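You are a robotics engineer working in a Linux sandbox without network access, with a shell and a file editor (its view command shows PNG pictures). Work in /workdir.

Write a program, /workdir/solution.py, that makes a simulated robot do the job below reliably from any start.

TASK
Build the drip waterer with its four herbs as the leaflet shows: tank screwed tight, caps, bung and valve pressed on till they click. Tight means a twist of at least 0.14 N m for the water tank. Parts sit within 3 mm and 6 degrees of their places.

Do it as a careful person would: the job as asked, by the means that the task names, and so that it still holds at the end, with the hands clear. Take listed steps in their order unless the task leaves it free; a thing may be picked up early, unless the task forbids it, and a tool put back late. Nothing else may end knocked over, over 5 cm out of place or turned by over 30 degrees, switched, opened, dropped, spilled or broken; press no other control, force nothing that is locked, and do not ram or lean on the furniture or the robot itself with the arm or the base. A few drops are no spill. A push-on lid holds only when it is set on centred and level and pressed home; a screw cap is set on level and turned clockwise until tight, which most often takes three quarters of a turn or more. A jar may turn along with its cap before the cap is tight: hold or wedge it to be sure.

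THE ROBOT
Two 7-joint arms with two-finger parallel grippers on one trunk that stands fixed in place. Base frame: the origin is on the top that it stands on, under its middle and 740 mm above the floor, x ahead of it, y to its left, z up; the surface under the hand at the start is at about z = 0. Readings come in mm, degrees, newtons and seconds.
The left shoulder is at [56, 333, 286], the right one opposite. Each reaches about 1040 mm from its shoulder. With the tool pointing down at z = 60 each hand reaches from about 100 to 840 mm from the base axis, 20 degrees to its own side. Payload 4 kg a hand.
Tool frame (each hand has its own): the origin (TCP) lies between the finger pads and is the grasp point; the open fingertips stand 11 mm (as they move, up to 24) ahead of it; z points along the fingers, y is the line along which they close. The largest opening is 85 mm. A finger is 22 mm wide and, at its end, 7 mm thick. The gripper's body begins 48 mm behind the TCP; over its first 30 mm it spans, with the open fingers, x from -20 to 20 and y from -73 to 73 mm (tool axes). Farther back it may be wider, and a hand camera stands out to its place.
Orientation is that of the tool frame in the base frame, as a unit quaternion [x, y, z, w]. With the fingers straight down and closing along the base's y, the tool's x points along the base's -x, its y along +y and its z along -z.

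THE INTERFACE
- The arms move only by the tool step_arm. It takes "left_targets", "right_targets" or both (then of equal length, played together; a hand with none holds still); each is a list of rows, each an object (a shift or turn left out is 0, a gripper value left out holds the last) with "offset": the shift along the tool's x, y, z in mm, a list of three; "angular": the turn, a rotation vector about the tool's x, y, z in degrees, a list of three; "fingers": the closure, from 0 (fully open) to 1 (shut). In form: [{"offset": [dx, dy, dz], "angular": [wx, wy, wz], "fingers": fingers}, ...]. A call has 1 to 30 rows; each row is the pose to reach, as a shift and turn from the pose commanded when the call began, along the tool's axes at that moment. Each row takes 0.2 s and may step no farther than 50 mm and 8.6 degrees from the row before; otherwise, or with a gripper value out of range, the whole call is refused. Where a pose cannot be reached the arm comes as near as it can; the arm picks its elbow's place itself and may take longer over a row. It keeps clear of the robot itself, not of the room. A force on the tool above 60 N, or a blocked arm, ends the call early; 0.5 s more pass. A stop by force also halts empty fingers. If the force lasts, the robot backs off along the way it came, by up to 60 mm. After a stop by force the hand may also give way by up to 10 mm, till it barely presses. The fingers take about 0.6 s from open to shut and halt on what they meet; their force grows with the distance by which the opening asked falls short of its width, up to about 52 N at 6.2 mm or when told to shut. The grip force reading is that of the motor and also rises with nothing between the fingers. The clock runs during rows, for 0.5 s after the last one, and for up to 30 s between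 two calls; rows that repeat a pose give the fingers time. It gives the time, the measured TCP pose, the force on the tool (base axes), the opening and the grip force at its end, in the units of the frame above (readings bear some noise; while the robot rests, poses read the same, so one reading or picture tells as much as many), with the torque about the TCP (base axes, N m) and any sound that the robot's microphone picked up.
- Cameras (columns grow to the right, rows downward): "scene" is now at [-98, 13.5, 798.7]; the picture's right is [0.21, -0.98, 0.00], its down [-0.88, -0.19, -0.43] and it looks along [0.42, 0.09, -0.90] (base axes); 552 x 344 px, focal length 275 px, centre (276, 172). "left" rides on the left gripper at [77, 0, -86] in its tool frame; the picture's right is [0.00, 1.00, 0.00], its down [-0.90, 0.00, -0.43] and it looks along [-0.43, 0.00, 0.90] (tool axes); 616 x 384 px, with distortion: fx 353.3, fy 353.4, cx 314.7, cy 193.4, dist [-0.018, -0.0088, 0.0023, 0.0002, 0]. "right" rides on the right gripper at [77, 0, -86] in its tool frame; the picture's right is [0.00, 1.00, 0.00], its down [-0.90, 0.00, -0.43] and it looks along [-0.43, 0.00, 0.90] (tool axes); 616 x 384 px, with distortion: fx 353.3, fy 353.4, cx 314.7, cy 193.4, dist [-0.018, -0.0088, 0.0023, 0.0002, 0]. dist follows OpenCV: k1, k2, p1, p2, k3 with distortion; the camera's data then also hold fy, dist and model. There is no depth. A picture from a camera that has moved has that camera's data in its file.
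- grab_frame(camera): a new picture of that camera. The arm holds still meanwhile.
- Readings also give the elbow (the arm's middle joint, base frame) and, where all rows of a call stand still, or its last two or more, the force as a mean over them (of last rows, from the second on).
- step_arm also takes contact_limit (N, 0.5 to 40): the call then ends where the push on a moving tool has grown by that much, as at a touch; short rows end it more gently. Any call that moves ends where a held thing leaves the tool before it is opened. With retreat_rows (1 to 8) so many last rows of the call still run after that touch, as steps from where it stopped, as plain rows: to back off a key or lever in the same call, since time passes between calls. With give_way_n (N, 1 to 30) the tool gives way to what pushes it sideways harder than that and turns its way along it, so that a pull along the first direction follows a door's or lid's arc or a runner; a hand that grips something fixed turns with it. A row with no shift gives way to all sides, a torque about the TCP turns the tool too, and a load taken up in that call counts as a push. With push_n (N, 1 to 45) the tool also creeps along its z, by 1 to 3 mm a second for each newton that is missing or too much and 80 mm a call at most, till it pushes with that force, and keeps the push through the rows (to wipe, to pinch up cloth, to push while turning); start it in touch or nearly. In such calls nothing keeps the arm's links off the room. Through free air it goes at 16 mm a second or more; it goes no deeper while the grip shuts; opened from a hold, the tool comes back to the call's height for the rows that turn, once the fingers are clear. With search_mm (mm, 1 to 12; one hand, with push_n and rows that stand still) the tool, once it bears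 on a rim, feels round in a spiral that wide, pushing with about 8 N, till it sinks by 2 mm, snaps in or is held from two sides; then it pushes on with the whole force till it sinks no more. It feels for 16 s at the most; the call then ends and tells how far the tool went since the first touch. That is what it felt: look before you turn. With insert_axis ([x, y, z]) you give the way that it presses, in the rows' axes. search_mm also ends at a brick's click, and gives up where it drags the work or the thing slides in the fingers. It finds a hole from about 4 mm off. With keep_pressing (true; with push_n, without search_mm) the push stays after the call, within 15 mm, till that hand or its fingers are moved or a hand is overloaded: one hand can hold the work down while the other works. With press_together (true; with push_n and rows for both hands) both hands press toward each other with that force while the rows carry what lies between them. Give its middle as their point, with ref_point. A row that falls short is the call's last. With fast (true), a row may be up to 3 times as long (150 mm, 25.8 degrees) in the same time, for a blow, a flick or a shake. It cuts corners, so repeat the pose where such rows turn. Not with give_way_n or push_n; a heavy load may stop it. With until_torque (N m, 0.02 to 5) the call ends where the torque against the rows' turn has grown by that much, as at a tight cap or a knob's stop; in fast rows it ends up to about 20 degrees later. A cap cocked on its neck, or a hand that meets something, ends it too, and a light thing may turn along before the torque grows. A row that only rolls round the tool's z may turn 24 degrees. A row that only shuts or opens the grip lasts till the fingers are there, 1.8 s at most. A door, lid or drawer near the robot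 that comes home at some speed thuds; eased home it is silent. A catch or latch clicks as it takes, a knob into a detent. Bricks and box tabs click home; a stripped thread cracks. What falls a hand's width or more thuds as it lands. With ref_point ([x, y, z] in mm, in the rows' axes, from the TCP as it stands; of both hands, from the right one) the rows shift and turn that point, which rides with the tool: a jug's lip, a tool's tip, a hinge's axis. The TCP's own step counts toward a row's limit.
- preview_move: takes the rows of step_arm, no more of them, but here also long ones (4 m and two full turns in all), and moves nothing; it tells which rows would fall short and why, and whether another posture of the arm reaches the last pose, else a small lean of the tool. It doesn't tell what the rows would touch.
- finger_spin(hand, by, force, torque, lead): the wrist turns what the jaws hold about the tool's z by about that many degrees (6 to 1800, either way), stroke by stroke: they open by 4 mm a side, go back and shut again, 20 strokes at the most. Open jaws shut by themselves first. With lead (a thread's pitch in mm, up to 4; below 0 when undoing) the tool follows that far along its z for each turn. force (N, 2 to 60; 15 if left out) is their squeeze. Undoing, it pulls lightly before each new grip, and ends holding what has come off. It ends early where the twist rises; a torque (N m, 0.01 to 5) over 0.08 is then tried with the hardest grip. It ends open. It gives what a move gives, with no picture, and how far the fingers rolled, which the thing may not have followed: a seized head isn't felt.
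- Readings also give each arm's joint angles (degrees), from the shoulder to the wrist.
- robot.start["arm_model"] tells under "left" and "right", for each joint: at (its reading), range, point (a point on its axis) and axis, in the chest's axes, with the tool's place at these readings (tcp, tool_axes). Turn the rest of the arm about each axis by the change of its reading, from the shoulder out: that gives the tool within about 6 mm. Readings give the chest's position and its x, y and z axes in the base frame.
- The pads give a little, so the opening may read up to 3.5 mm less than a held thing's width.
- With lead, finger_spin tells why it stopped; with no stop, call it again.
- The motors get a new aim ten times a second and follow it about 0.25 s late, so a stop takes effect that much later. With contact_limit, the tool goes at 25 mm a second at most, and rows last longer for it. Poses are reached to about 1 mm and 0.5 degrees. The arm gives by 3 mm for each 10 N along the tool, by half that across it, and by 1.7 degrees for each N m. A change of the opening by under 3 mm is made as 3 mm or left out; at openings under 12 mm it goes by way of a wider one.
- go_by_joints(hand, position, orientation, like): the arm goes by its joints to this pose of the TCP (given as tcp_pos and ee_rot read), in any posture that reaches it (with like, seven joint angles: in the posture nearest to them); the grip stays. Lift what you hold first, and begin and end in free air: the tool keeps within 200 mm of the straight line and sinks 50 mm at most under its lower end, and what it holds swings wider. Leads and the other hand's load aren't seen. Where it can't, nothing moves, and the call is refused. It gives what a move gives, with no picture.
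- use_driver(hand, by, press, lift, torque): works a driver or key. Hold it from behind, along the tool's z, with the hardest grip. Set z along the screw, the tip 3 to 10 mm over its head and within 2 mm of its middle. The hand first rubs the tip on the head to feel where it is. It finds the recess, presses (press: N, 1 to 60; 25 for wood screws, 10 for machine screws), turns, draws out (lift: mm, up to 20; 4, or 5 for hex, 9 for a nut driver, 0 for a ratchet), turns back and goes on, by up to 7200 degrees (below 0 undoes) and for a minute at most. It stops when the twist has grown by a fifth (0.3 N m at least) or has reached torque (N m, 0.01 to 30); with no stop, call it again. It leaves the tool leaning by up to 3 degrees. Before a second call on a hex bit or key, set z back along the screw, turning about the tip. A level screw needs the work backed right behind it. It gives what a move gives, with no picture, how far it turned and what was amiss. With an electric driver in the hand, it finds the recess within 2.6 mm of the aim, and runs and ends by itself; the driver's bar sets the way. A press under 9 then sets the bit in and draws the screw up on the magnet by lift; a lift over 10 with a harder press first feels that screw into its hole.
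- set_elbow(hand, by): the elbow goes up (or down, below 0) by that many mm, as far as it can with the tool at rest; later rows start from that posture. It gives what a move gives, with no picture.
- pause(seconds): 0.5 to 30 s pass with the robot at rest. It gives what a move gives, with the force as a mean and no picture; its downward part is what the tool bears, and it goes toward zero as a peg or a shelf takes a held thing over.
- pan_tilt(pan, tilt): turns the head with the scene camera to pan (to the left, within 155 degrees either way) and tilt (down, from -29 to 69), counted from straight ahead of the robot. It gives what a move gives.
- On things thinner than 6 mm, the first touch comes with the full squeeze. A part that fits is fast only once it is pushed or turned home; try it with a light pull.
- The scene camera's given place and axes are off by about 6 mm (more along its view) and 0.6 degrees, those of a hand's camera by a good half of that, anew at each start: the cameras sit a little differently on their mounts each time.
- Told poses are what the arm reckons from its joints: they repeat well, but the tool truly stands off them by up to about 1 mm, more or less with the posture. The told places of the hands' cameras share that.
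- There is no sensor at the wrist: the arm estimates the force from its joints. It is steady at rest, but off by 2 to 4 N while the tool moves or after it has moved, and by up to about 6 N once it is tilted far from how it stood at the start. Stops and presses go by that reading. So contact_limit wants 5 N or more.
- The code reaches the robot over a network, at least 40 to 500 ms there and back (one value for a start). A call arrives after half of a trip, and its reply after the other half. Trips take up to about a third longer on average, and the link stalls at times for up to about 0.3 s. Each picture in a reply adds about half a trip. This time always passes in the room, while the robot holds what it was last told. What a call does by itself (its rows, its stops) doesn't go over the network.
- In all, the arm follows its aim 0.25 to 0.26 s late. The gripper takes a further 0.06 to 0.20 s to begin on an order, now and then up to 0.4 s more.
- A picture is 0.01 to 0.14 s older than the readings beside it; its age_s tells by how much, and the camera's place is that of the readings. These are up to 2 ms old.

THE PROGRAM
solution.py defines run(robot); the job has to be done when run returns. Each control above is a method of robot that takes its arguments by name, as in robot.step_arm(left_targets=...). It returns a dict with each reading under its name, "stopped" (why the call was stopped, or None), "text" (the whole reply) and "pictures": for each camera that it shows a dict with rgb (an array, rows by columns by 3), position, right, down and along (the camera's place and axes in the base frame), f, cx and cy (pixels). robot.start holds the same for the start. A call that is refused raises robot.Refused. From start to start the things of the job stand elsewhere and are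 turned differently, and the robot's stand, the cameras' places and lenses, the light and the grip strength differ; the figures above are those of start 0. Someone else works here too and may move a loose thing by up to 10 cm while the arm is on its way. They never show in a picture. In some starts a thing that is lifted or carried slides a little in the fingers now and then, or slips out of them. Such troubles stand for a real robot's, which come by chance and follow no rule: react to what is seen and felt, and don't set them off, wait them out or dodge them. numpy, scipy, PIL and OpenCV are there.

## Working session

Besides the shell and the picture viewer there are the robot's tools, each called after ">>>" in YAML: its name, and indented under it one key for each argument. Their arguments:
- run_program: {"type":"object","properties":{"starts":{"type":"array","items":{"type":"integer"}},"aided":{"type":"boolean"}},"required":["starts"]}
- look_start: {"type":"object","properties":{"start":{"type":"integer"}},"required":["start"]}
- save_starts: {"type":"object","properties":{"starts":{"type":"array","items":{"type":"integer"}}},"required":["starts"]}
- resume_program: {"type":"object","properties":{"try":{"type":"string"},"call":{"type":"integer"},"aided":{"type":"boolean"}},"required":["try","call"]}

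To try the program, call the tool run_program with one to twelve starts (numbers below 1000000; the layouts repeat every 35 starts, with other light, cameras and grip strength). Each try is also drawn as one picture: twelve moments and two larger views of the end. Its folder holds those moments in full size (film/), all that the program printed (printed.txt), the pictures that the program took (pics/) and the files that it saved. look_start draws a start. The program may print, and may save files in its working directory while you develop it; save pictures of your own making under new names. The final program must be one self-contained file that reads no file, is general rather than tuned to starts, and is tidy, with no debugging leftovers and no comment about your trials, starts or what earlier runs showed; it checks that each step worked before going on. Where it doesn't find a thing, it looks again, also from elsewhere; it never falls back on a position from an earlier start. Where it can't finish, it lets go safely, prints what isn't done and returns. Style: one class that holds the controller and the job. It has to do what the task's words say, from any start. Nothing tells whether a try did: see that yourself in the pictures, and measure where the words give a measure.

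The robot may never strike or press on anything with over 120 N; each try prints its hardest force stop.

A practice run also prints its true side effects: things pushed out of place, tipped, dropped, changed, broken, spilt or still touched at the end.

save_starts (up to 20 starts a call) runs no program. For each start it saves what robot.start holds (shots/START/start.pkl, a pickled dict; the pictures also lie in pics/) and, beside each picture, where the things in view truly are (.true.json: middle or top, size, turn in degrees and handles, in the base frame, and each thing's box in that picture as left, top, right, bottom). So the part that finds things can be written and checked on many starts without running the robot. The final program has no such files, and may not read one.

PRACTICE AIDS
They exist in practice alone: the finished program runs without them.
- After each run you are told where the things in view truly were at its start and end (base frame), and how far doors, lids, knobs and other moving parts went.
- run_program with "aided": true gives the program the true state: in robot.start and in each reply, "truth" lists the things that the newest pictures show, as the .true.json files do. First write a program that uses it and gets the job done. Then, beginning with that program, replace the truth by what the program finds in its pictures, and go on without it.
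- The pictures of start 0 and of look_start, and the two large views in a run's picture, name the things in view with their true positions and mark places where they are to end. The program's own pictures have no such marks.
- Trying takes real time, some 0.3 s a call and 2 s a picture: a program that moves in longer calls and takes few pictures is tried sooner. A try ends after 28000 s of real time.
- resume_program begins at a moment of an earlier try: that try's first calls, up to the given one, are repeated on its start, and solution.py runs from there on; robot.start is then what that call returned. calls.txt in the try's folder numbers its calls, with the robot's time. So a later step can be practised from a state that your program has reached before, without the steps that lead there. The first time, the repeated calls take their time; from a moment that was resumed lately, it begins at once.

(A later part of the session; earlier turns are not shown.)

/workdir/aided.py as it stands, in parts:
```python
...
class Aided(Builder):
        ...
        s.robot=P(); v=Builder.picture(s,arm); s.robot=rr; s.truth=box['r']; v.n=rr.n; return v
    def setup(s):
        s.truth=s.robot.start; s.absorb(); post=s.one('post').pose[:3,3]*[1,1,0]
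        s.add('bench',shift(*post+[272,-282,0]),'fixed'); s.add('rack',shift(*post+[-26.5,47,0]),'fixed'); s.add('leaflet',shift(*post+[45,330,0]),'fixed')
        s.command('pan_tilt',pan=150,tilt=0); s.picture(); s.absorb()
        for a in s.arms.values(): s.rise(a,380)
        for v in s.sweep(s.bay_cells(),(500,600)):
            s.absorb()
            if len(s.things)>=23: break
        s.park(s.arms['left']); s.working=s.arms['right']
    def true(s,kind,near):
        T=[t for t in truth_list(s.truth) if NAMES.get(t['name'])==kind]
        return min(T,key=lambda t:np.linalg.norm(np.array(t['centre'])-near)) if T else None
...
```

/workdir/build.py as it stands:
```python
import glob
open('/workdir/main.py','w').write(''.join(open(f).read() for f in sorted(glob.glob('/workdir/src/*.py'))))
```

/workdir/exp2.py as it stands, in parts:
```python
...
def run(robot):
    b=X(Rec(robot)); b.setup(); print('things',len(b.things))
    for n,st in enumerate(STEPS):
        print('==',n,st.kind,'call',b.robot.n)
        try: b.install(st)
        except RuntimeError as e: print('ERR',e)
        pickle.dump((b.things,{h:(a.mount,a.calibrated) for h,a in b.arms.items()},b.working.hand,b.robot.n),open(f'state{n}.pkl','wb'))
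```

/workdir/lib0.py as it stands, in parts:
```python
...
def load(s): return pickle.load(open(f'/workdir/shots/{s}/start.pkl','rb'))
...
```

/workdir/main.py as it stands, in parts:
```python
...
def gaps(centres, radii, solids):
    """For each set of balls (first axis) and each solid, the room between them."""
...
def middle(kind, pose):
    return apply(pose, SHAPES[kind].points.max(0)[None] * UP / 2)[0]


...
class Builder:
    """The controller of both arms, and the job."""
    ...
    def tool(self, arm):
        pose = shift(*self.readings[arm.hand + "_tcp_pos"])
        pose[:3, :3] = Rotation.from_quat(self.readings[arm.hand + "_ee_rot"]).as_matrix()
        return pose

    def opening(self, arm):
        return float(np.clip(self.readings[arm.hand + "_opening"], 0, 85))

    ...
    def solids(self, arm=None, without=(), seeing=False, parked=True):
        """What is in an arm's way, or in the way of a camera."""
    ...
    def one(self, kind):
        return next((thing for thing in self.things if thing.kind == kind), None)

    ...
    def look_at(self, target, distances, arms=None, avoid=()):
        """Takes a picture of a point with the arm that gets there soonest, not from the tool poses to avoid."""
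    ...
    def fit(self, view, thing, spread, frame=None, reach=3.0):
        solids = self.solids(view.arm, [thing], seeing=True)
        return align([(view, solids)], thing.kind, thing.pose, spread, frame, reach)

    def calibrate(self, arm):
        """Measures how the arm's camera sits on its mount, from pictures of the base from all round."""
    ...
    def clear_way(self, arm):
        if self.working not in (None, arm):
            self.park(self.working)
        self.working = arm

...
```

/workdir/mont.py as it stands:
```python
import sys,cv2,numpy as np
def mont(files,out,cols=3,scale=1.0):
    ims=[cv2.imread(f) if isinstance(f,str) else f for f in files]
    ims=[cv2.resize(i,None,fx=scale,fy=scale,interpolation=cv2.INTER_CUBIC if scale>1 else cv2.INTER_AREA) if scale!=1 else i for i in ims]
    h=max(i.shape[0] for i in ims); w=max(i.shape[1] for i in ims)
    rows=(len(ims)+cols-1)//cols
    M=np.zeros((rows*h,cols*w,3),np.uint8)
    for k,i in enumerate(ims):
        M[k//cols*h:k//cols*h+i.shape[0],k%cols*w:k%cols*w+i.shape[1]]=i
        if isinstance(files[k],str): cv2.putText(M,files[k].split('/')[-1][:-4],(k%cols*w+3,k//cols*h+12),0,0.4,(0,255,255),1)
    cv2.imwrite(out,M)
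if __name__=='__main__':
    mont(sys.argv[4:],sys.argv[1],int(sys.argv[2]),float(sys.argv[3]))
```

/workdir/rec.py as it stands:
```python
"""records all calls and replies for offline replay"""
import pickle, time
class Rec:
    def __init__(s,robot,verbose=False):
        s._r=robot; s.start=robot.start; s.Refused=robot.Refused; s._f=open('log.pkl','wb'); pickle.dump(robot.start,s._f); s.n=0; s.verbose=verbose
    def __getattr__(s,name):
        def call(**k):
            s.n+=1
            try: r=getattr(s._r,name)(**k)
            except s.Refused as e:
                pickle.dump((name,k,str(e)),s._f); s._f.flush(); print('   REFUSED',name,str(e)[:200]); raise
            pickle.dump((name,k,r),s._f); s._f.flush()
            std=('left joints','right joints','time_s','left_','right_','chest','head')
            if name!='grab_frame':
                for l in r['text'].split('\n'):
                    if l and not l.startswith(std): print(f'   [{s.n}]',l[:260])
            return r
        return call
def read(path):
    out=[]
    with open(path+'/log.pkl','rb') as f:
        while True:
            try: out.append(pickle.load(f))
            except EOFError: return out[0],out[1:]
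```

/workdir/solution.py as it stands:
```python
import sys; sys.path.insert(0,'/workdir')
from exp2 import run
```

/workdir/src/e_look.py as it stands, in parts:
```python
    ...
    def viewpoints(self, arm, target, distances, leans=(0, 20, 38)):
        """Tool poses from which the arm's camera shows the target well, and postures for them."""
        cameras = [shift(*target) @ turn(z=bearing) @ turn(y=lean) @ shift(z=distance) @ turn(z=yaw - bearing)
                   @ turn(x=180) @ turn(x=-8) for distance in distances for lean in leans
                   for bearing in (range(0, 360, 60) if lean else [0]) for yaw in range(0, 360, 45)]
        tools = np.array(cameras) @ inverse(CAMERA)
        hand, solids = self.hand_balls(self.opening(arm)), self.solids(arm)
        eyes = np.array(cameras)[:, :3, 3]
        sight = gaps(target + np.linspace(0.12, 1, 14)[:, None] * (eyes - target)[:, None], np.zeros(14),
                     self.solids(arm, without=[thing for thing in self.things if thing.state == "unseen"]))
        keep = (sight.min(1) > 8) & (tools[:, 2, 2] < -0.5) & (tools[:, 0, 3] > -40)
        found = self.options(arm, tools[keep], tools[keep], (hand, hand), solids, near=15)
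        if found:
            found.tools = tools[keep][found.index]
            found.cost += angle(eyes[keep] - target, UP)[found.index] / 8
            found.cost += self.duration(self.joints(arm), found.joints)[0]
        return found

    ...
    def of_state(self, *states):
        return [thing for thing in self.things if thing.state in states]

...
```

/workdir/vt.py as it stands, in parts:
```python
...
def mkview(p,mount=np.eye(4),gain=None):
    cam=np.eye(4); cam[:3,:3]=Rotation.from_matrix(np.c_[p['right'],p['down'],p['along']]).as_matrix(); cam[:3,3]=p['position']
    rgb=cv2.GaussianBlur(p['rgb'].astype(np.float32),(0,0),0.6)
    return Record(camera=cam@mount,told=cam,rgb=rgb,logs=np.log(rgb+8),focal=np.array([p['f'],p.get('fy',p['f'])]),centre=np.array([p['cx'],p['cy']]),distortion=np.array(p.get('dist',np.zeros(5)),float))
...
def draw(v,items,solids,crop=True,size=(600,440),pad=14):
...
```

>>> run_program:
  starts: [2]
  aided: true

```text
start 2: the program crashed; ended at 568 s after 259 calls; force stops 0; side effects: none; picture: runs/013_start2/film.png
truly, at the start (base frame, mm): waterer base middle [309.0, 50.0, 22.0], turned -90.0 degrees; square post middle [462.0, -255.0, 79.0], turned -90.0 degrees; pipe cross middle [317.0, 294.0, 21.0], turned -1.0 degrees; potted herb middle [52.0, -116.0, 42.0], turned -7.0 degrees; dripper middle [446.0, 100.0, 6.0], turned 139.0 degrees; potted herb middle [104.0, 59.0, 42.0], turned -163.0 degrees; dripper middle [240.0, -286.0, 6.0], turned 160.0 degrees; potted herb middle [298.0, -108.0, 42.0], turned -82.0 degrees; dripper middle [342.0, -200.0, 6.0], turned -171.0 degrees; potted herb middle [222.0, -205.0, 42.0], turned -166.0 degrees; dripper middle [508.0, -273.0, 6.0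], turned 59.0 degrees; tank strainer middle [517.0, 329.0, 16.0], turned 4.0 degrees; tank lid middle [450.0, 203.0, 15.0], turned -87.0 degrees; dripper cap middle [323.0, -349.0, 10.0], turned 6.0 degrees; dripper cap middle [158.0, -239.0, 10.0], turned -15.0 degrees; dripper cap middle [292.0, -196.0, 10.0], turned 108.0 degrees
truly, at the end (base frame, mm): waterer base middle [309.0, 50.0, 22.0], turned -90.0 degrees; square post middle [309.0, 50.0, 91.0], turned 0.0 degrees; pipe cross middle [269.0, 91.0, 79.0], turned 153.0 degrees; potted herb middle [250.0, 109.0, 58.0], turned -28.0 degrees; dripper middle [446.0, 100.0, 6.0], turned 139.0 degrees; potted herb middle [368.0, -9.0, 58.0], turned 180.0 degrees; dripper middle [84.0, -183.0, 6.0], turned 155.0 degrees; potted herb middle [368.0, 107.0, 58.0], turned -88.0 degrees; dripper middle [289.0, 24.0, 22.0], turned 20.0 degrees; potted herb middle [250.0, -9.0, 58.0], turned -170.0 degrees; dripper middle [467.0, 129.0, 6.0], turned 86.0 degrees; tank strainer middle [517.0, 329.0, 16.0], turned 4.0 degrees; tank lid middle [450.0, 203.0, 15.0], turned -87.0 degrees; dripper cap middle [365.0, 108.0, 92.0], turned 111.0 degrees; dripper cap middle [365.0, -9.0, 92.0], turned -120.0 degrees; dripper cap middle [248.0, -10.0, 92.0], turned 146.0 degrees
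08.1 187.6] tilt 0.0 true ([247.0, 112.0, 93.0], -75.0, 47)
== 13 cap call 221
[226] pre sup 0.91 n 55 cap est [ 324.5 -348.5   10. ] tilt 0.0 true ([323.0, -349.0, 10.0], 6.0, 0)
[233] held sup 0.96 n 49 ch [-2.6  0.3  3.4  0.   0.4 -0. ] cap est [369.1 107.2 215.5] tilt 0.2 true ([367.0, 108.0, 218.0], 120.0, 0)
    parent sup 0.07 n 276 ch [-1.2  0.8 -0.   0.   0.   0.6] cross est [307.6  49.8 167.8] tilt 0.0 true ([269.0, 91.0, 79.0], 153.0, 127)
    left [ 0.  -0.  -1.9]
    t 520.9 [367.1, 106.8, 206.5] F [0.7, 0.9, 1.3] M [-0.22, 0.1, 0.15] o 25.0 50.6 
    left [ -0.    0.  -40.4]
    t 523.4 [366.8, 106.9, 168.0] F [1.1, 0.5, -0.1] M [-0.18, 0.37, 0.0] o 25.0 50.2 
    left [ -0.3   0.3 -88.7]
    t 525.9 [366.6, 107.2, 119.7] F [0.8, -0.8, 0.7] M [-0.07, 0.19, 0.09] o 25.0 50.3 
[240] done sup 0.05 n 96 ch [-0.1 -3.   1.6 -0.3 -0.1  0. ] cap est [366.  107.4 187.6] tilt 0.0 true ([365.0, 108.0, 92.0], 111.0, 41)
== 14 cap call 240
[245] pre sup 0.81 n 43 cap est [ 158.4 -239.4   10. ] tilt 0.0 true ([158.0, -239.0, 10.0], -15.0, 0)
[252] held sup 0.98 n 43 ch [-1.1  0.2  1.6  0.1  0.6  0. ] cap est [365.8  -8.  214.7] tilt 0.8 true ([365.0, -8.0, 217.0], -120.0, 0)
    parent sup 0.14 n 254 ch [0.6 0.3 0.1 0.  0.  0.2] cross est [307.6  49.8 167.8] tilt 0.0 true ([269.0, 91.0, 79.0], 153.0, 127)
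    left [-0.3 -0.  -1.8]
    t 558.8 [366.1, -11.0, 206.5] F [0.8, -0.9, 2.7] M [-0.04, 0.06, -0.04] o 25.0 41.0 
    left [ -0.2   0.2 -35.5]
    t 561.3 [366.3, -10.9, 172.8] F [-1.1, -0.8, -0.2] M [0.1, -0.23, -0.2] o 25.0 41.1 
    left [ -0.5  -0.9 -83.9]
    t 563.8 [365.9, -11.9, 124.4] F [-0.2, -2.5, 1.1] M [0.3, -0.13, -0.22] o 25.0 41.8 
[259] done sup 0.03 n 65 ch [ 1.5 -1.2  0.   0.  -0.1  0. ] cap est [365.3  -8.6 187.6] tilt 0.0 true ([365.0, -9.0, 92.0], -120.0, 41)
== 15 tank call 259
spot [ 284. -147.    0.] None
Traceback (most recent call last):
  File "/workdir/exp2.py", line 50, in run
    try: b.install(st)
         ~~~~~~~~~^^^^
  File "/workdir/exp2.py", line 17, in install
    while not s.pick(a,th,g,False): print('again')
              ~~~~~~^^^^^^^^^^^^^^
  File "/workdir/main.py", line 952, in pick
    form = SHAPES[thing.kind]
                  ^^^^^^^^^^
AttributeError: 'NoneType' object has no attribute 'kind'
```

```bash
cd /workdir; head -110 runs/013_start2/printed.txt | cut -c1-220
```

```text
things 23
== 0 bung call 7
[19] pre sup 0.57 n 46 bung est [ 448.4 -332.2   12.5] tilt 0.0 true ([448.0, -333.0, 13.0], 139.0, 0)
[26] held sup 1.00 n 42 ch [-4.6 -0.9  6.1  0.   0.1 -0. ] bung est [231.7  55.1  50. ] tilt 0.2 true ([231.0, 51.0, 56.0], -60.0, 0)
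    parent sup 0.91 n 734 ch [ 0.1 -0.8 -0.6  0.   0.  -0. ] base est [309.4  49.3  21.4] tilt 0.0 true ([309.0, 50.0, 22.0], -90.0, 0)
   [28] stopped in row 3 (right hand): the force on the tool changed by as much as was asked; the commanded pose now lies on the row's line, as far along as the tool got
    left [ 0.2 -0.   3.9]
    t 66.4 [230.7, 45.3, 63.9] F [0.3, 1.0, 2.0] M [-0.26, 0.15, 0.07] o 23.7 50.1 stopped in row 3 (right hand): the force on the tool changed by as much as was asked; the commanded pose now lies on the row's line, as f
    left [0.1 0.  3.8]
    t 68.9 [230.5, 45.4, 63.9] F [-0.8, -2.8, 19.2] M [-0.42, 0.16, 0.05] o 23.7 50.2 
    left [ 0.5  9.5 -5. ]
    t 71.4 [230.8, 53.7, 54.9] F [-2.5, 7.1, 40.6] M [0.12, -0.12, 0.02] o 23.7 48.6 
[33] done sup 0.71 n 38 ch [ 0.7  6.2  0.2 -1.2  0.5  0. ] bung est [231.4  50.   30.4] tilt 0.0 true ([231.0, 54.0, 37.0], -52.0, 37)
== 1 herb call 33
[36] pre sup 0.72 n 121 herb est [ 298.5 -107.5   41.5] tilt 0.0 true ([298.0, -108.0, 42.0], -82.0, 0)
[42] held sup 0.77 n 167 ch [ 0.3 -0.9  0.3  0.2  1.2 -0.1] herb est [368.7 106.7  85.9] tilt 1.4 true ([368.0, 106.0, 86.0], -90.0, 0)
    parent sup 0.95 n 491 ch [-0.4  0.9  1.1  0.   0.  -0. ] base est [308.9  50.2  22.6] tilt 0.0 true ([309.0, 50.0, 22.0], -90.0, 0)
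    left [ 0.2  0.3 -0.3]
    t 99.9 [367.0, 108.6, 65.7] F [-0.1, -0.5, 1.3] M [-0.08, 0.13, -0.05] o 49.3 17.8 
[47] done sup 0.92 n 118 ch [ 0.1  1.8 -1.4 -0.1  0.   0. ] herb est [367.4 107.7  58.1] tilt 0.0 true ([367.0, 109.0, 58.0], -90.0, 0)
== 2 herb call 47
[51] pre sup 0.81 n 133 herb est [103.7  58.7  41.5] tilt 0.0 true ([104.0, 59.0, 42.0], -163.0, 0)
[58] held sup 0.78 n 171 ch [-0.9 -0.5 -0.5 -0.3  1.   0.1] herb est [366.2  -7.6  87.8] tilt 1.1 true ([366.0, -8.0, 87.0], 180.0, 0)
    parent sup 0.80 n 241 ch [ 1.   0.1 -0.8  0.   0.   0. ] base est [309.9  50.3  21.8] tilt 0.0 true ([309.0, 50.0, 22.0], -90.0, 0)
   [60] stopped in row 4 (right hand): the force on the tool changed by as much as was asked; the commanded pose now lies on the row's line, as far along as the tool got
    left [ 0.4 -0.6  1.1]
    t 130.8 [369.4, -9.8, 64.4] F [-2.4, -2.4, 0.2] M [0.28, -0.22, -0.17] o 49.3 18.3 stopped in row 4 (right hand): the force on the tool changed by as much as was asked; the commanded pose now lies on the row's line, 
[63] done sup 0.94 n 114 ch [ 0.1 -0.4 -0.4 -0.5 -0.3  0. ] herb est [367.5  -8.1  57.3] tilt 0.0 true ([368.0, -9.0, 58.0], 180.0, 0)
== 3 herb call 63
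[67] pre sup 0.86 n 132 herb est [ 222.7 -204.8   41.5] tilt 0.0 true ([222.0, -205.0, 42.0], -166.0, 0)
[73] held sup 0.75 n 171 ch [-0.5  0.5 -0.2 -0.3  0.6  0.1] herb est [251.1  -7.9  86.7] tilt 0.9 true ([251.0, -8.0, 87.0], -165.0, 0)
    parent sup 0.91 n 371 ch [ 0.1 -0.8 -0.3  0.   0.  -0.1] base est [310.   49.6  21.5] tilt 0.0 true ([309.0, 50.0, 22.0], -90.0, 0)
   [75] stopped in row 4 (right hand): the force on the tool changed by as much as was asked; the commanded pose now lies on the row's line, as far along as the tool got
    left [-0.5  0.3  1. ]
    t 159.6 [253.3, -5.3, 64.1] F [-1.2, -1.7, 1.0] M [0.42, -0.01, 0.05] o 49.3 19.1 stopped in row 4 (right hand): the force on the tool changed by as much as was asked; the commanded pose now lies on the row's line, a
[78] done sup 0.91 n 114 ch [-0.8  0.  -1.  -0.6  0.1  0. ] herb est [251.5  -7.9  57. ] tilt 0.0 true ([251.0, -7.0, 58.0], -166.0, 0)
== 4 herb call 78
[90] pre sup 0.57 n 165 herb est [  51.9 -115.3   41.5] tilt 0.0 true ([52.0, -116.0, 42.0], -7.0, 0)
[98] held sup 0.71 n 195 ch [-4.1  0.9  6.  -0.1  0.9 -0. ] herb est [251.8 107.5  78.7] tilt 1.0 true ([251.0, 108.0, 80.0], -33.0, 1)
    parent sup 1.00 n 14 ch [-0.2  0.7  0.   0.   0.   0. ] base est [308.7  50.4  21.5] tilt 0.0 true ([309.0, 50.0, 22.0], -90.0, 0)
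    left [-0.2 -0.9 -0.5]
    t 220.6 [252.3, 105.1, 70.7] F [1.6, -2.2, 1.2] M [0.4, 0.29, 0.08] o 48.6 17.8 
[103] done sup 0.80 n 174 ch [-0.8 -1.6 -0.8 -0.2 -0.1  0. ] herb est [250.8 108.5  57. ] tilt 0.0 true ([250.0, 107.0, 58.0], -33.0, 0)
== 5 post call 103
[106] pre sup 0.34 n 125 post est [ 462. -255.   79.] tilt 0.0 true ([462.0, -255.0, 79.0], -90.0, 0)
[113] held sup 0.50 n 82 ch [ 3.1 -0.5 -4.   0.1 -1.9 -0. ] post est [309.2  48.  136.4] tilt 2.0 true ([309.0, 50.0, 133.0], 0.0, 0)
    parent sup 0.68 n 180 ch [ 0.1 -0.2 -0.1  0.   0.  -0.1] base est [308.8  50.2  21.5] tilt 0.0 true ([309.0, 50.0, 22.0], -90.0, 0)
   [115] stopped in row 5 (left hand): the force on the tool changed by as much as was asked; the commanded pose now lies on the row's line, as far along as the tool got
    left [ 0.   0.2 11.6]
    t 252.0 [308.6, 53.3, 163.3] F [1.2, -1.1, -1.5] M [0.13, 0.09, 0.24] o 19.8 39.8 stopped in row 5 (left hand): the force on the tool changed by as much as was asked; the commanded pose now lies on the row's line, as
[118] done sup 0.50 n 120 ch [-0.1 -0.7 -7.5 -5.   0.7 -0.2] post est [308.8  50.2  90.5] tilt 0.0 true ([309.0, 50.0, 91.0], 0.0, 0)
== 6 cross call 118
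[121] pre sup 0.98 n 387 cross est [316.6 293.3  21. ] tilt 0.0 true ([317.0, 294.0, 21.0], -1.0, 0)
[128] held sup 0.26 n 466 ch [-3.1  1.  -4.3  0.1 -2.8 -0.3] cross est [309.4  48.8 199.9] tilt 0.2 true ([303.0, 49.0, 200.0], 0.0, 0)
    parent sup 0.36 n 36 ch [-1.5  0.5 -0.   0.   0.   0. ] post est [307.6  49.8  89.8] tilt 0.0 true ([309.0, 50.0, 91.0], 0.0, 0)
   [130] stopped in row 3 (left hand): the force on the tool changed by as much as was asked; the commanded pose now lies on the row's line, as far along as the tool got
    left [-0.2  0.3 19. ]
    t 280.6 [306.0, 50.0, 205.7] F [0.4, -0.2, 0.1] M [0.08, 0.05, 0.07] o 38.1 41.7 stopped in row 3 (left hand): the force on the tool changed by as much as was asked; the commanded pose now lies on the row's line, as 
[133] done sup 0.12 n 398 ch [ 1.5 -0.1  1.2  0.1 -1.1 -0.1] cross est [307.6  49.8 167.8] tilt 0.0 true ([283.0, 50.0, 161.0], 0.0, 77)
== 7 dripper call 133
[137] pre sup 1.00 n 62 dripper est [ 239.8 -286.3    6.2] tilt 86.0 true ([240.0, -286.0, 6.0], 160.0, 86)
[144] held sup 1.00 n 70 ch [-0.5  1.4  1.6 -0.7 -4.5  0.9] dripper est [246.8 -11.2 224. ] tilt 4.6 true ([249.0, -9.0, 224.0], -74.0, 2)
    parent sup 0.00 n 0 ch [0. 0. 0. 0. 0. 0.] cross est [307.6  49.8 167.8] tilt 0.0 true ([279.0, 40.0, 144.0], -64.0, 86)
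   [146] stopped in row 6 (left hand): the force on the tool changed by as much as was asked; the commanded pose now lies on the row's line, as far along as the tool got
    left [ 0.7 -0.6 16.7]
    t 317.0 [269.0, 3.9, 211.5] F [2.0, 1.8, 1.4] M [-0.12, 0.06, -0.05] o 14.4 31.6 stopped in row 6 (left hand): the force on the tool changed by as much as was asked; the commanded pose now lies on the row's line, as 
[149] done sup 0.00 n 27 ch [0. 0. 0. 0. 0. 0.] dripper est [249.3  -7.9 166.5] tilt 0.0 true ([342.0, -200.0, 6.0], -171.0, 86)
== 8 dripper call 149
[154] pre sup 1.00 n 62 dripper est [ 342.3 -200.5    6.2] tilt 86.0 true ([342.0, -200.0, 6.0], -171.0, 86)
[161] held sup 1.00 n 71 ch [-0.9  1.1  1.5  0.  -4.6 -0.1] dripper est [249.  104.6 224. ] tilt 4.7 true ([250.0, 108.0, 225.0], -15.0, 1)
    parent sup 0.03 n 319 ch [ 0.4  1.9 -0.8  0.   0.  -0.1] cross est [307.6  49.8 167.8] tilt 0.0 true ([278.0, 44.0, 144.0], -61.0, 86)
    left [-1.   0.1 10.6]
    t 356.4 [258.9, 127.7, 205.2] F [-0.1, 2.2, 1.7] M [-0.1, -0.14, 0.1] o 14.4 31.3 
   [164] heard: thud, thud
[166] done sup 0.31 n 32 ch [ 3.9 -3.2  1.1  0.8  0.9  0. ] dripper est [250.  108.1 166.5] tilt 0.0 true ([279.0, 12.0, 22.0], -140.0, 85)
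== 9 dripper call 166
[172] pre sup 0.86 n 57 dripper est [ 508.8 -273.     6.2] tilt 86.0 true ([508.0, -273.0, 6.0], 59.0, 86)
[180] held sup 0.94 n 31 ch [-1.2  0.  -0.4  0.1  3.6  0.1] dripper est [366.1 107.6 223.3] tilt 3.9 true ([366.0, 109.0, 223.0], -165.0, 4)
    parent sup 0.08 n 72 ch [ 3.  -0.2 -0.2  0.   0.   0.5] cross est [307.6  49.8 167.8] tilt 0.0 true ([278.0, 44.0, 144.0], -61.0, 86)
    left [-0.3 -0.   9.8]
    t 406.5 [375.7, 90.0, 204.2] F [0.3, -0.7, 1.5] M [-0.04, -0.07, -0.07] o 14.4 31.6 
[185] done sup 0.18 n 17 ch [ 0.7  0.4  0.  -0.1  0.1  0. ] dripper est [366.  107.4 166.5] tilt 0.0 true ([84.0, -183.0, 6.0], 155.0, 85)
== 10 dripper call 185
NO PLAN dripper
== 11 cap call 185
[189] pre sup 0.98 n 49 cap est [ 292.4 -196.    10. ] tilt 0.0 true ([292.0, -196.0, 10.0], 108.0, 0)
[196] held sup 1.00 n 40 ch [-1.8 -0.1  3.1 -0.1 -1.3 -0. ] cap est [251.1  -7.8 214.4] tilt 1.5 true ([249.0, -8.0, 217.0], 149.0, 0)
    parent sup 0.05 n 146 ch [-0.  -2.2 -0.2  0.   0.   0.3] cross est [307.6  49.8 167.8] tilt 0.0 true ([278.0, 68.0, 130.0], -23.0, 87)
    left [-0.1  0.5 -2.1]
    t 441.5 [247.4, -7.7, 205.0] F [-1.5, -2.1, 1.2] M [0.31, -0.08, 0.07] o 25.0 50.3 
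    left [ -0.6   0.2 -34.7]
    t 444.1 [246.9, -8.0, 172.4] F [-1.7, -1.6, 0.2] M [0.15, -0.18, -0.07] o 25.0 49.3 
    left [ -0.3  -0.  -82.7]
    t 446.6 [247.2, -8.2, 124.4] F [-1.6, 0.7, 0.1] M [-0.08, -0.16, 0.02] o 25.0 50.0 
[203] done sup 0.21 n 56 ch [-1.3 -0.5 -3.4 -0.9  0.1  0. ] cap est [249.3  -7.9 187.6] tilt 0.0 true ([248.0, -8.0, 92.0], 145.0, 41)
== 12 cap call 203
[207] pre sup 0.89 n 45 cap est [ 130.2 -122.8   10. ] tilt 0.0 true ([130.0, -123.0, 10.0], 54.0, 0)
[214] held sup 1.00 n 37 ch [-0.6  0.1  1.9  0.  -2.9  0. ] cap est [250.  107.9 215.9] tilt 2.8 true ([250.0, 108.0, 217.0], -44.0, 0)
    parent sup 0.13 n 53 ch [-0.7  4.1 -0.4  0.   0.  -1.2] cross est [307.6  49.8 167.8] tilt 0.0 true ([278.0, 68.0, 130.0], -23.0, 87)
   [216] stopped in row 3 (right hand): the force on the tool changed by as much as was asked; the commanded pose now lies on the row's line, as far along as the tool got
    left [ 0.4  1.1 17.5]
    t 481.1 [248.7, 111.8, 224.9] F [-0.7, -1.1, 1.7] M [0.08, -0.22, -0.13] o 24.3 49.6 stopped in row 3 (right hand): the force on the tool changed by as much as was asked; the commanded pose now lies on the row's line
    left [ -0.3  -0.1 -17.9]
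    t 483.6 [248.0, 110.7, 189.5] F [-0.7, -2.4, 2.0] M [0.28, -0.18, -0.17] o 24.3 49.9 
    left [  0.3   0.  -66.8]
    t 486.2 [248.6, 110.8, 140.6] F [-2.9, 0.2, -0.1] M [-0.06, -0.42, -0.27] o 24.3 50.1 
[221] done sup 0.09 n 54 ch [ 2.7 -2.2 -2.2 -0.5  0.5  0. ] cap est [250.  108.1 187.6] tilt 0.0 true ([247.0, 112.0, 93.0], -75.0, 47)
== 13 cap call 221
[226] pre sup 0.91 n 55 cap est [ 324.5 -348.5   10. ] tilt 0.0 true ([323.0, -349.0, 10.0], 6.0, 0)
[233] held sup 0.96 n 49 ch [-2.6  0.3  3.4  0.   0.4 -0. ] cap est [369.1 107.2 215.5] tilt 0.2 true ([367.0, 108.0, 218.0], 120.0, 0)
```

```bash
cd /workdir; cat >> rec.py <<'E'
class Replay:
    class Refused(Exception): pass
    class End(BaseException): pass
    def __init__(s,path): s.start,s.L=read(path); s.n=0
    def __getattr__(s,name):
        def call(**k):
            if s.n>=len(s.L) or s.L[s.n][0]!=name: raise s.End(f'{s.n} {name}')
            r=s.L[s.n][2]; s.n+=1
            if isinstance(r,str): raise s.Refused(r)
            return r
        return call
E
python3 - <<'E'
s=open('/workdir/aided.py').read()
s=s.replace("    def setup(s):","""    def fit(s,view,thing,spread,frame=None,reach=3.0):
        f=Builder.fit(s,view,thing,spread,frame,reach)
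        if not hasattr(s,'ff'): s.ff=open('fits.pkl','wb')
        pickle.dump(Record(n=view.n,kind=thing.kind,state=thing.state,pose=thing.pose,spread=spread,frame=frame,reach=reach,fit=f,solids=s.solids(view.arm,[thing],seeing=True),camera=view.camera,hand=view.arm.hand,tool=s.tool(view.arm),opening=s.opening(view.arm),true=s.true(thing.kind,middle(thing.kind,thing.pose))),s.ff); s.ff.flush()
        return f
    def setup(s):""")
open('/workdir/aided.py','w').write(s)
E
cat >> vt.py <<'E'
import rec
def fits(d):
    st,L=rec.read(d); out=[]
    with open(d+'/fits.pkl','rb') as f:
        while True:
            try: r=pickle.load(f)
            except EOFError: return out
            r.view=mkview(L[r.n-1][2]['pictures'][r.hand]); r.view.camera=r.camera; r.run=d; out.append(r)
def label(im,t): cv2.putText(im,t,(3,14),0,0.45,(0,255,255),1); return im
E
cd runs/013_start2; OMP_NUM_THREADS=1 python3 - <<'E' > /dev/null 2>&1
import sys; sys.path.insert(0,'/workdir')
import exp2,rec
exp2.Rec=lambda r:r
exp2.run(rec.Replay('.'))
E
cd /workdir; python3 - <<'E'
from vt import *
F=fits('runs/013_start2'); print(len(F))
ims=[label(draw(r.view,[(r.kind,r.pose)],r.solids,size=(500,400),pad=25),f'{r.n} {r.kind} prior') for r in F if (r.n,r.kind) in((19,'bung'),(26,'bung'),(113,'post'),(128,'cross'),(144,'dripper'),(196,'cap'),(106,'post'),(98,'herb'),(137,'dripper'))]
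mont(ims,'tmp/a.png',3)
E
```

```text
57
```

View /workdir/tmp/a.png

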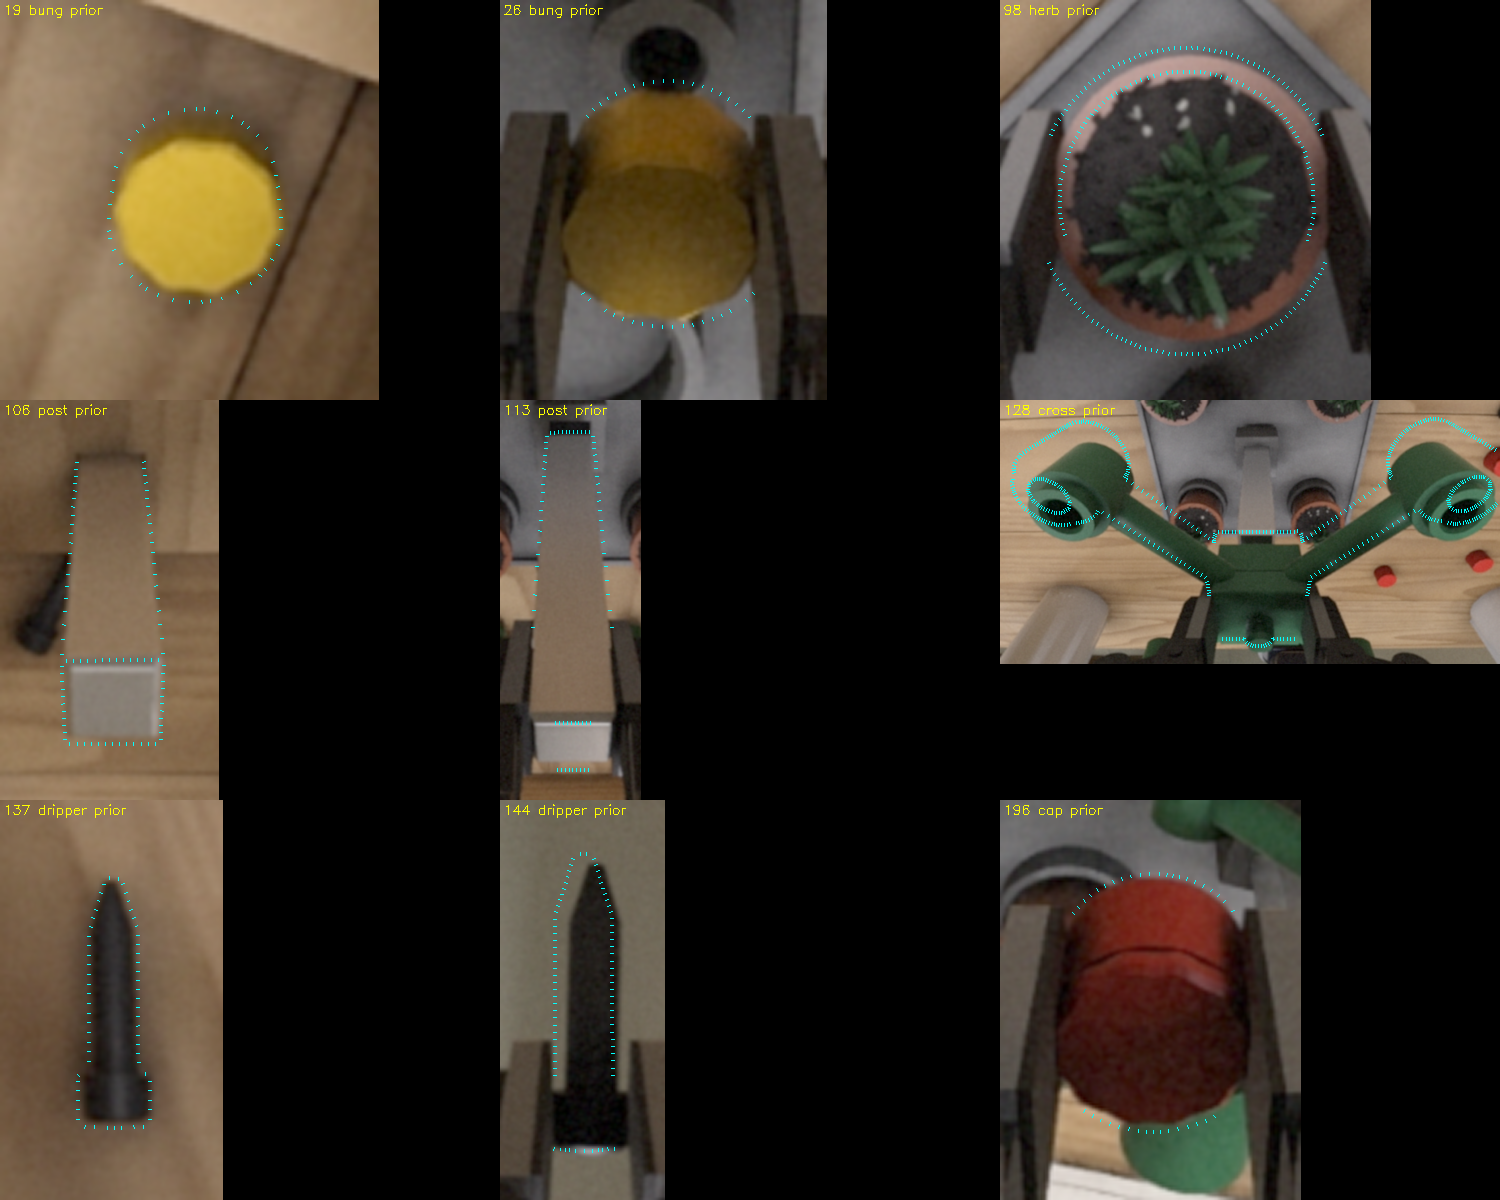

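```bash
cd /workdir; cat dims.py; cat > exp3.py <<'E'
from aided import *
class X(Aided):
    def viewpoints(s,arm,target,distances,leans=(0,20,38)): return Aided.viewpoints(s,arm,target,distances,s.leans)
def run(robot):
    b=X(Rec(robot)); b.leans=(0,20,38); b.setup(); out=[]; base=b.one('base')
    for a in b.arms.values():
        todo=[]
        for k in ('bung','cap','dripper','valve','tank','strainer','lid','herb','post','cross'):
            T=[t for t in b.things if t.kind==k]
            if not T: continue
            t=min(T,key=lambda t:np.linalg.norm(t.pose[:3,3]-base.pose[:3,3]))
            if (t.pose[1,3]>50)==(a.hand=='left'): todo.append(t)
        if not todo: continue
        b.clear_way(a); b.leans=(0,20,38); b.calibrate(a)
        for t in todo:
            tools=[]
            for leans in ((20,),(40,),(55,),(55,68),(68,)):
                b.leans=leans; c=middle(t.kind,t.pose)
                try: v=b.look_at(c,(165,200) if t.kind not in('post','cross','tank') else (210,250),[a],tools)
                except RuntimeError as e: print(e); continue
                if v: tools.append(b.tool(a)); b.fit(v,t,[1,1,0,0,0,0])
            print(t.kind,a.hand,len(tools))
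E
sed -i 's/exp2/exp3/' solution.py
```

```text
from vt import *
def cost(groups,kind):
    tot=0;n=0
    for sights,pose in groups:
        for v,s in sights:
            P,o,c=outline(v,kind,pose,s)
            if not len(P): continue
            e,w=edge_offsets(v,project(v,apply(pose,P)),o,c,2.5)
            tot+=(w*np.log1p((e/0.6)**2)+(1-w)*1.0).sum(); n+=len(e)
    return tot/n
def fitdims(kind,build,x,names,groups,spread,rounds=(0.8,0.4,0.2,0.1),frames=None):
    x=np.array(x,float); old=SHAPES[kind]
    def setx(x): SHAPES[kind]=build(*x)
    for st in rounds:
        setx(x)
        groups=[(s,align(s,kind,p,spread,reach=2.5).pose) for s,p in groups]
        c0=cost(groups,kind)
        for k in range(len(x)):
            for sg in (1,-1):
                moved=False
                for _ in range(4):
                    y=x.copy(); y[k]+=sg*st; setx(y); c=cost(groups,kind)
                    if c<c0-1e-4: x,c0,moved=y,c,True
                    else: break
                if moved: break
        setx(x); print(round(c0,3),' '.join(f'{n}={v:.1f}' for n,v in zip(names.split(),x)))
    return groups
```

>>> run_program:
  starts: [2,0,19]
  aided: true

```text
start 2: the program ran to its end; ended at 236 s after 92 calls; force stops 0; side effects: none; picture: runs/014_start2/film.png
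truly, at the start (base frame, mm): waterer base middle [309.0, 50.0, 22.0], turned -90.0 degrees; square post middle [462.0, -255.0, 79.0], turned -90.0 degrees; pipe cross middle [317.0, 294.0, 21.0], turned -1.0 degrees; potted herb middle [52.0, -116.0, 42.0], turned -7.0 degrees; dripper middle [446.0, 100.0, 6.0], turned 139.0 degrees; potted herb middle [104.0, 59.0, 42.0], turned -163.0 degrees; dripper middle [240.0, -286.0, 6.0], turned 160.0 degrees; potted herb middle [298.0, -108.0, 42.0], turned -82.0 degrees; dripper middle [342.0, -200.0, 6.0], turned -171.0 degrees; potted herb middle [222.0, -205.0, 42.0], turned -166.0 degrees; dripper middle [508.0, -273.0, 6.0], turned 59.0 degrees; tank strainer middle [517.0, 329.0, 16.0], turned 4.0 degrees; tank lid middle [450.0, 203.0, 15.0], turned -87.0 degrees; dripper cap middle [323.0, -349.0, 10.0], turned 6.0 degrees; dripper cap middle [158.0, -239.0, 10.0], turned -15.0 degrees; dripper cap middle [292.0, -196.0, 10.0], turned 108.0 degrees
truly, at the end (base frame, mm): waterer base middle [277.0, 105.0, 22.0], turned -90.0 degrees; square post middle [462.0, -255.0, 79.0], turned -90.0 degrees; pipe cross middle [317.0, 294.0, 21.0], turned -1.0 degrees; dripper middle [446.0, 100.0, 6.0], turned 139.0 degrees; dripper middle [240.0, -286.0, 6.0], turned 160.0 degrees; potted herb middle [298.0, -108.0, 42.0], turned -82.0 degrees; potted herb middle [222.0, -205.0, 42.0], turned -166.0 degrees; dripper middle [508.0, -273.0, 6.0], turned 59.0 degrees; dripper cap middle [323.0, -349.0, 10.0], turned 6.0 degrees; dripper cap middle [158.0, -239.0, 10.0], turned -15.0 degrees; dripper cap middle [130.0, -123.0, 10.0], turned 54.0 degrees; air valve middle [333.0, -266.0, 9.0], turned 158.0 degrees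; drain bung middle [448.0, -333.0, 13.0], turned 139.0 degrees; waterer leaflet middle [593.0, 50.0, 133.0], turned -90.0 degrees; corked cutting middle [346.0, 525.0, 55.0], turned -90.0 degrees; corked cutting middle [286.0, 525.0, 55.0], turned -90.0 degrees
bung right 1
cap right 4
valve right 5
herb right 0
post right 4
dripper left 5
tank left 0
strainer left 0
lid left 2
cross left 4

start 0: the program ran to its end; ended at 233 s after 110 calls; force stops 0; side effects: none; picture: runs/014_start0/film.png
truly, at the start (base frame, mm): waterer base middle [243.0, 163.0, 22.0], turned -98.0 degrees; square post middle [462.0, -155.0, 79.0], turned -90.0 degrees; pipe cross middle [167.0, 487.0, 21.0], turned 109.0 degrees; potted herb middle [117.0, -36.0, 42.0], turned -41.0 degrees; dripper middle [312.0, -156.0, 6.0], turned 143.0 degrees; potted herb middle [65.0, -156.0, 42.0], turned -113.0 degrees; dripper middle [468.0, -231.0, 6.0], turned 121.0 degrees; potted herb middle [324.0, -9.0, 42.0], turned -53.0 degrees; dripper middle [219.0, -79.0, 6.0], turned 105.0 degrees; potted herb middle [353.0, -325.0, 42.0], turned -171.0 degrees; dripper middle [262.0, -277.0, 6.0], turned -58.0 degrees; tank strainer middle [533.0, 544.0, 16.0], turned 127.0 degrees; tank lid middle [574.0, 410.0, 15.0], turned 69.0 degrees; dripper cap middle [217.0, -212.0, 10.0], turned -57.0 degrees; dripper cap middle [442.0, 28.0, 10.0], turned 162.0 degrees; dripper cap middle [414.0, 219.0, 10.0], turned -141.0 degrees
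truly, at the end (base frame, mm): waterer base middle [243.0, 163.0, 22.0], turned -98.0 degrees; square post middle [462.0, -155.0, 79.0], turned -90.0 degrees; pipe cross middle [167.0, 487.0, 21.0], turned 109.0 degrees; dripper middle [312.0, -156.0, 6.0], turned 143.0 degrees; potted herb middle [65.0, -156.0, 42.0], turned -113.0 degrees; dripper middle [468.0, -231.0, 6.0], turned 121.0 degrees; potted herb middle [324.0, -9.0, 42.0], turned -53.0 degrees; dripper middle [219.0, -79.0, 6.0], turned 105.0 degrees; potted herb middle [353.0, -325.0, 42.0], turned -171.0 degrees; dripper middle [262.0, -277.0, 6.0], turned -58.0 degrees; tank strainer middle [533.0, 544.0, 16.0], turned 127.0 degrees; tank lid middle [574.0, 410.0, 15.0], turned 69.0 degrees; dripper cap middle [217.0, -212.0, 10.0], turned -57.0 degrees; dripper cap middle [442.0, 28.0, 10.0], turned 162.0 degrees; dripper cap middle [414.0, 219.0, 10.0], turned -141.0 degrees; dripper cap middle [532.0, -192.0, 10.0], turned -6.0 degrees
bung right 3
dripper right 5
valve right 4
herb right 0
post right 4
cap left 5
tank left 0
strainer left 0
lid left 2
cross left 5

start 19: the program ran to its end; ended at 215 s after 90 calls; force stops 0; side effects: none; picture: runs/014_start19/film.png
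truly, at the start (base frame, mm): waterer base middle [223.0, 142.0, 22.0], turned -90.0 degrees; square post middle [462.0, -155.0, 79.0], turned -90.0 degrees; pipe cross middle [305.0, 371.0, 21.0], turned -98.0 degrees; potted herb middle [410.0, -300.0, 42.0], turned 92.0 degrees; dripper middle [462.0, 205.0, 6.0], turned 179.0 degrees; potted herb middle [314.0, -113.0, 42.0], turned -120.0 degrees; dripper middle [130.0, -133.0, 6.0], turned 22.0 degrees; potted herb middle [279.0, -26.0, 42.0], turned -61.0 degrees; dripper middle [144.0, -73.0, 6.0], turned 104.0 degrees; potted herb middle [565.0, -118.0, 42.0], turned 101.0 degrees; dripper middle [580.0, -216.0, 6.0], turned -171.0 degrees; tank strainer middle [540.0, 443.0, 16.0], turned -53.0 degrees; tank lid middle [439.0, 294.0, 15.0], turned -112.0 degrees; dripper cap middle [82.0, -157.0, 10.0], turned 105.0 degrees; dripper cap middle [344.0, -319.0, 10.0], turned -70.0 degrees; dripper cap middle [446.0, 135.0, 10.0], turned -3.0 degrees
truly, at the end (base frame, mm): waterer base middle [223.0, 142.0, 22.0], turned -90.0 degrees; square post middle [462.0, -155.0, 79.0], turned -90.0 degrees; pipe cross middle [305.0, 371.0, 21.0], turned -98.0 degrees; potted herb middle [410.0, -300.0, 42.0], turned 92.0 degrees; dripper middle [462.0, 205.0, 6.0], turned 179.0 degrees; potted herb middle [314.0, -113.0, 42.0], turned -120.0 degrees; dripper middle [130.0, -133.0, 6.0], turned 22.0 degrees; potted herb middle [279.0, -26.0, 42.0], turned -61.0 degrees; potted herb middle [565.0, -118.0, 42.0], turned 101.0 degrees; dripper middle [580.0, -216.0, 6.0], turned -171.0 degrees; tank lid middle [439.0, 294.0, 15.0], turned -112.0 degrees; dripper cap middle [82.0, -157.0, 10.0], turned 105.0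 degrees; dripper cap middle [344.0, -319.0, 10.0], turned -70.0 degrees; dripper cap middle [446.0, 135.0, 10.0], turned -3.0 degrees; dripper cap middle [298.0, -209.0, 10.0], turned 107.0 degrees; water tank middle [350.0, 525.0, 30.0], turned 142.0 degrees
valve right 2
herb right 0
post right 4
bung left 3
cap left 5
dripper left 5
tank left 0
strainer left 0
lid left 2
cross left 4
```

```bash
cd /workdir; python3 - <<'E'
s=open('src/e_look.py').read()
s=s.replace('''        sight = gaps(target + np.linspace(0.12, 1, 14)[:, None] * (eyes - target)[:, None], np.zeros(14),
                     self.solids(arm, without=[thing for thing in self.things if thing.state == "unseen"]))
        keep = (sight.min(1) > 8) & (tools[:, 2, 2] < -0.5) & (tools[:, 0, 3] > -40)
''','''        sight = gaps(target + np.linspace(0, 1, 16)[:, None] * (eyes - target)[:, None], np.zeros(16),
                     self.solids(arm, without=self.of_state("unseen", "loose", "seated") + [self.one("base")]))
        keep = np.all(sight > np.minimum(8, sight.max(0) - 1), 1) & (tools[:, 2, 2] < -0.5) & (tools[:, 0, 3] > -40)
''')
open('src/e_look.py','w').write(s)
s=open('exp3.py').read()
s=s.replace("('bung','cap','dripper','valve','tank','strainer','lid','herb','post','cross')","('bung','tank','strainer','lid','herb')")
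open('exp3.py','w').write(s)
E
python3 build.py
```

```text
(no output)
```

>>> run_program:
  starts: [1,5]
  aided: true

```text
start 1: the program ran to its end; ended at 239 s after 101 calls; force stops 0; side effects: none; picture: runs/015_start1/film.png
truly, at the start (base frame, mm): waterer base middle [347.0, 73.0, 22.0], turned -80.0 degrees; square post middle [462.0, -205.0, 79.0], turned -90.0 degrees; pipe cross middle [254.0, 324.0, 21.0], turned -30.0 degrees; potted herb middle [158.0, -99.0, 42.0], turned 147.0 degrees; dripper middle [245.0, -336.0, 6.0], turned 115.0 degrees; potted herb middle [30.0, -231.0, 42.0], turned -59.0 degrees; dripper middle [96.0, 130.0, 6.0], turned 121.0 degrees; potted herb middle [286.0, -123.0, 42.0], turned 123.0 degrees; dripper middle [515.0, -143.0, 6.0], turned -149.0 degrees; potted herb middle [429.0, -328.0, 42.0], turned 174.0 degrees; dripper middle [344.0, -150.0, 6.0], turned 16.0 degrees; tank strainer middle [429.0, 313.0, 16.0], turned -12.0 degrees; tank lid middle [269.0, 492.0, 15.0], turned 75.0 degrees; dripper cap middle [266.0, -213.0, 10.0], turned 80.0 degrees; dripper cap middle [288.0, -263.0, 10.0], turned 103.0 degrees; dripper cap middle [337.0, -307.0, 10.0], turned -162.0 degrees
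truly, at the end (base frame, mm): waterer base middle [347.0, 73.0, 22.0], turned -80.0 degrees; square post middle [462.0, -205.0, 79.0], turned -90.0 degrees; pipe cross middle [254.0, 324.0, 21.0], turned -30.0 degrees; potted herb middle [158.0, -99.0, 42.0], turned 147.0 degrees; dripper middle [245.0, -336.0, 6.0], turned 115.0 degrees; dripper middle [515.0, -143.0, 6.0], turned -149.0 degrees; potted herb middle [429.0, -328.0, 42.0], turned 174.0 degrees; dripper middle [344.0, -150.0, 6.0], turned 16.0 degrees; tank lid middle [269.0, 492.0, 15.0], turned 75.0 degrees; dripper cap middle [266.0, -213.0, 10.0], turned 80.0 degrees; dripper cap middle [288.0, -263.0, 10.0], turned 103.0 degrees; dripper cap middle [337.0, -307.0, 10.0], turned -162.0 degrees; dripper cap middle [201.0, -191.0, 10.0], turned 142.0 degrees; drain bung middle [512.0, -210.0, 13.0], turned 171.0 degrees; corked cutting middle [346.0, 575.0, 55.0], turned -90.0 degrees; corked cutting middle [286.0, 575.0, 55.0], turned -90.0 degrees
bung right 4
herb right 5
tank left 5
strainer left 5
lid left 5

start 5: the program ran to its end; ended at 278 s after 104 calls; force stops 0; side effects: none; picture: runs/015_start5/film.png
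truly, at the start (base frame, mm): waterer base middle [309.0, -150.0, 22.0], turned -90.0 degrees; square post middle [462.0, -455.0, 79.0], turned -90.0 degrees; pipe cross middle [256.0, 59.0, 21.0], turned -87.0 degrees; potted herb middle [87.0, -171.0, 42.0], turned 117.0 degrees; dripper middle [219.0, -302.0, 6.0], turned 162.0 degrees; potted herb middle [250.0, -408.0, 42.0], turned -4.0 degrees; dripper middle [497.0, -527.0, 6.0], turned 129.0 degrees; potted herb middle [322.0, -310.0, 42.0], turned 118.0 degrees; dripper middle [223.0, -569.0, 6.0], turned 9.0 degrees; potted herb middle [331.0, -464.0, 42.0], turned -76.0 degrees; dripper middle [331.0, -553.0, 6.0], turned 5.0 degrees; tank strainer middle [391.0, 57.0, 16.0], turned -51.0 degrees; tank lid middle [333.0, 218.0, 15.0], turned 81.0 degrees; dripper cap middle [384.0, -553.0, 10.0], turned 1.0 degrees; dripper cap middle [459.0, -220.0, 10.0], turned 60.0 degrees; dripper cap middle [589.0, -394.0, 10.0], turned -65.0 degrees
truly, at the end (base frame, mm): waterer base middle [309.0, -150.0, 22.0], turned -90.0 degrees; square post middle [462.0, -455.0, 79.0], turned -90.0 degrees; pipe cross middle [256.0, 59.0, 21.0], turned -87.0 degrees; dripper middle [219.0, -302.0, 6.0], turned 162.0 degrees; potted herb middle [250.0, -408.0, 42.0], turned -4.0 degrees; dripper middle [497.0, -527.0, 6.0], turned 129.0 degrees; potted herb middle [322.0, -310.0, 42.0], turned 118.0 degrees; dripper middle [223.0, -569.0, 6.0], turned 9.0 degrees; potted herb middle [331.0, -464.0, 42.0], turned -76.0 degrees; dripper middle [331.0, -553.0, 6.0], turned 5.0 degrees; tank lid middle [333.0, 218.0, 15.0], turned 81.0 degrees; dripper cap middle [384.0, -553.0, 10.0], turned 1.0 degrees; dripper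 cap middle [589.0, -394.0, 10.0], turned -65.0 degrees; dripper cap middle [289.0, -544.0, 10.0], turned 8.0 degrees; water tank middle [540.0, 199.0, 30.0], turned 25.0 degrees; air valve middle [469.0, -552.0, 9.0], turned 107.0 degrees
bung right 5
herb right 5
tank left 5
strainer left 5
lid left 5
```

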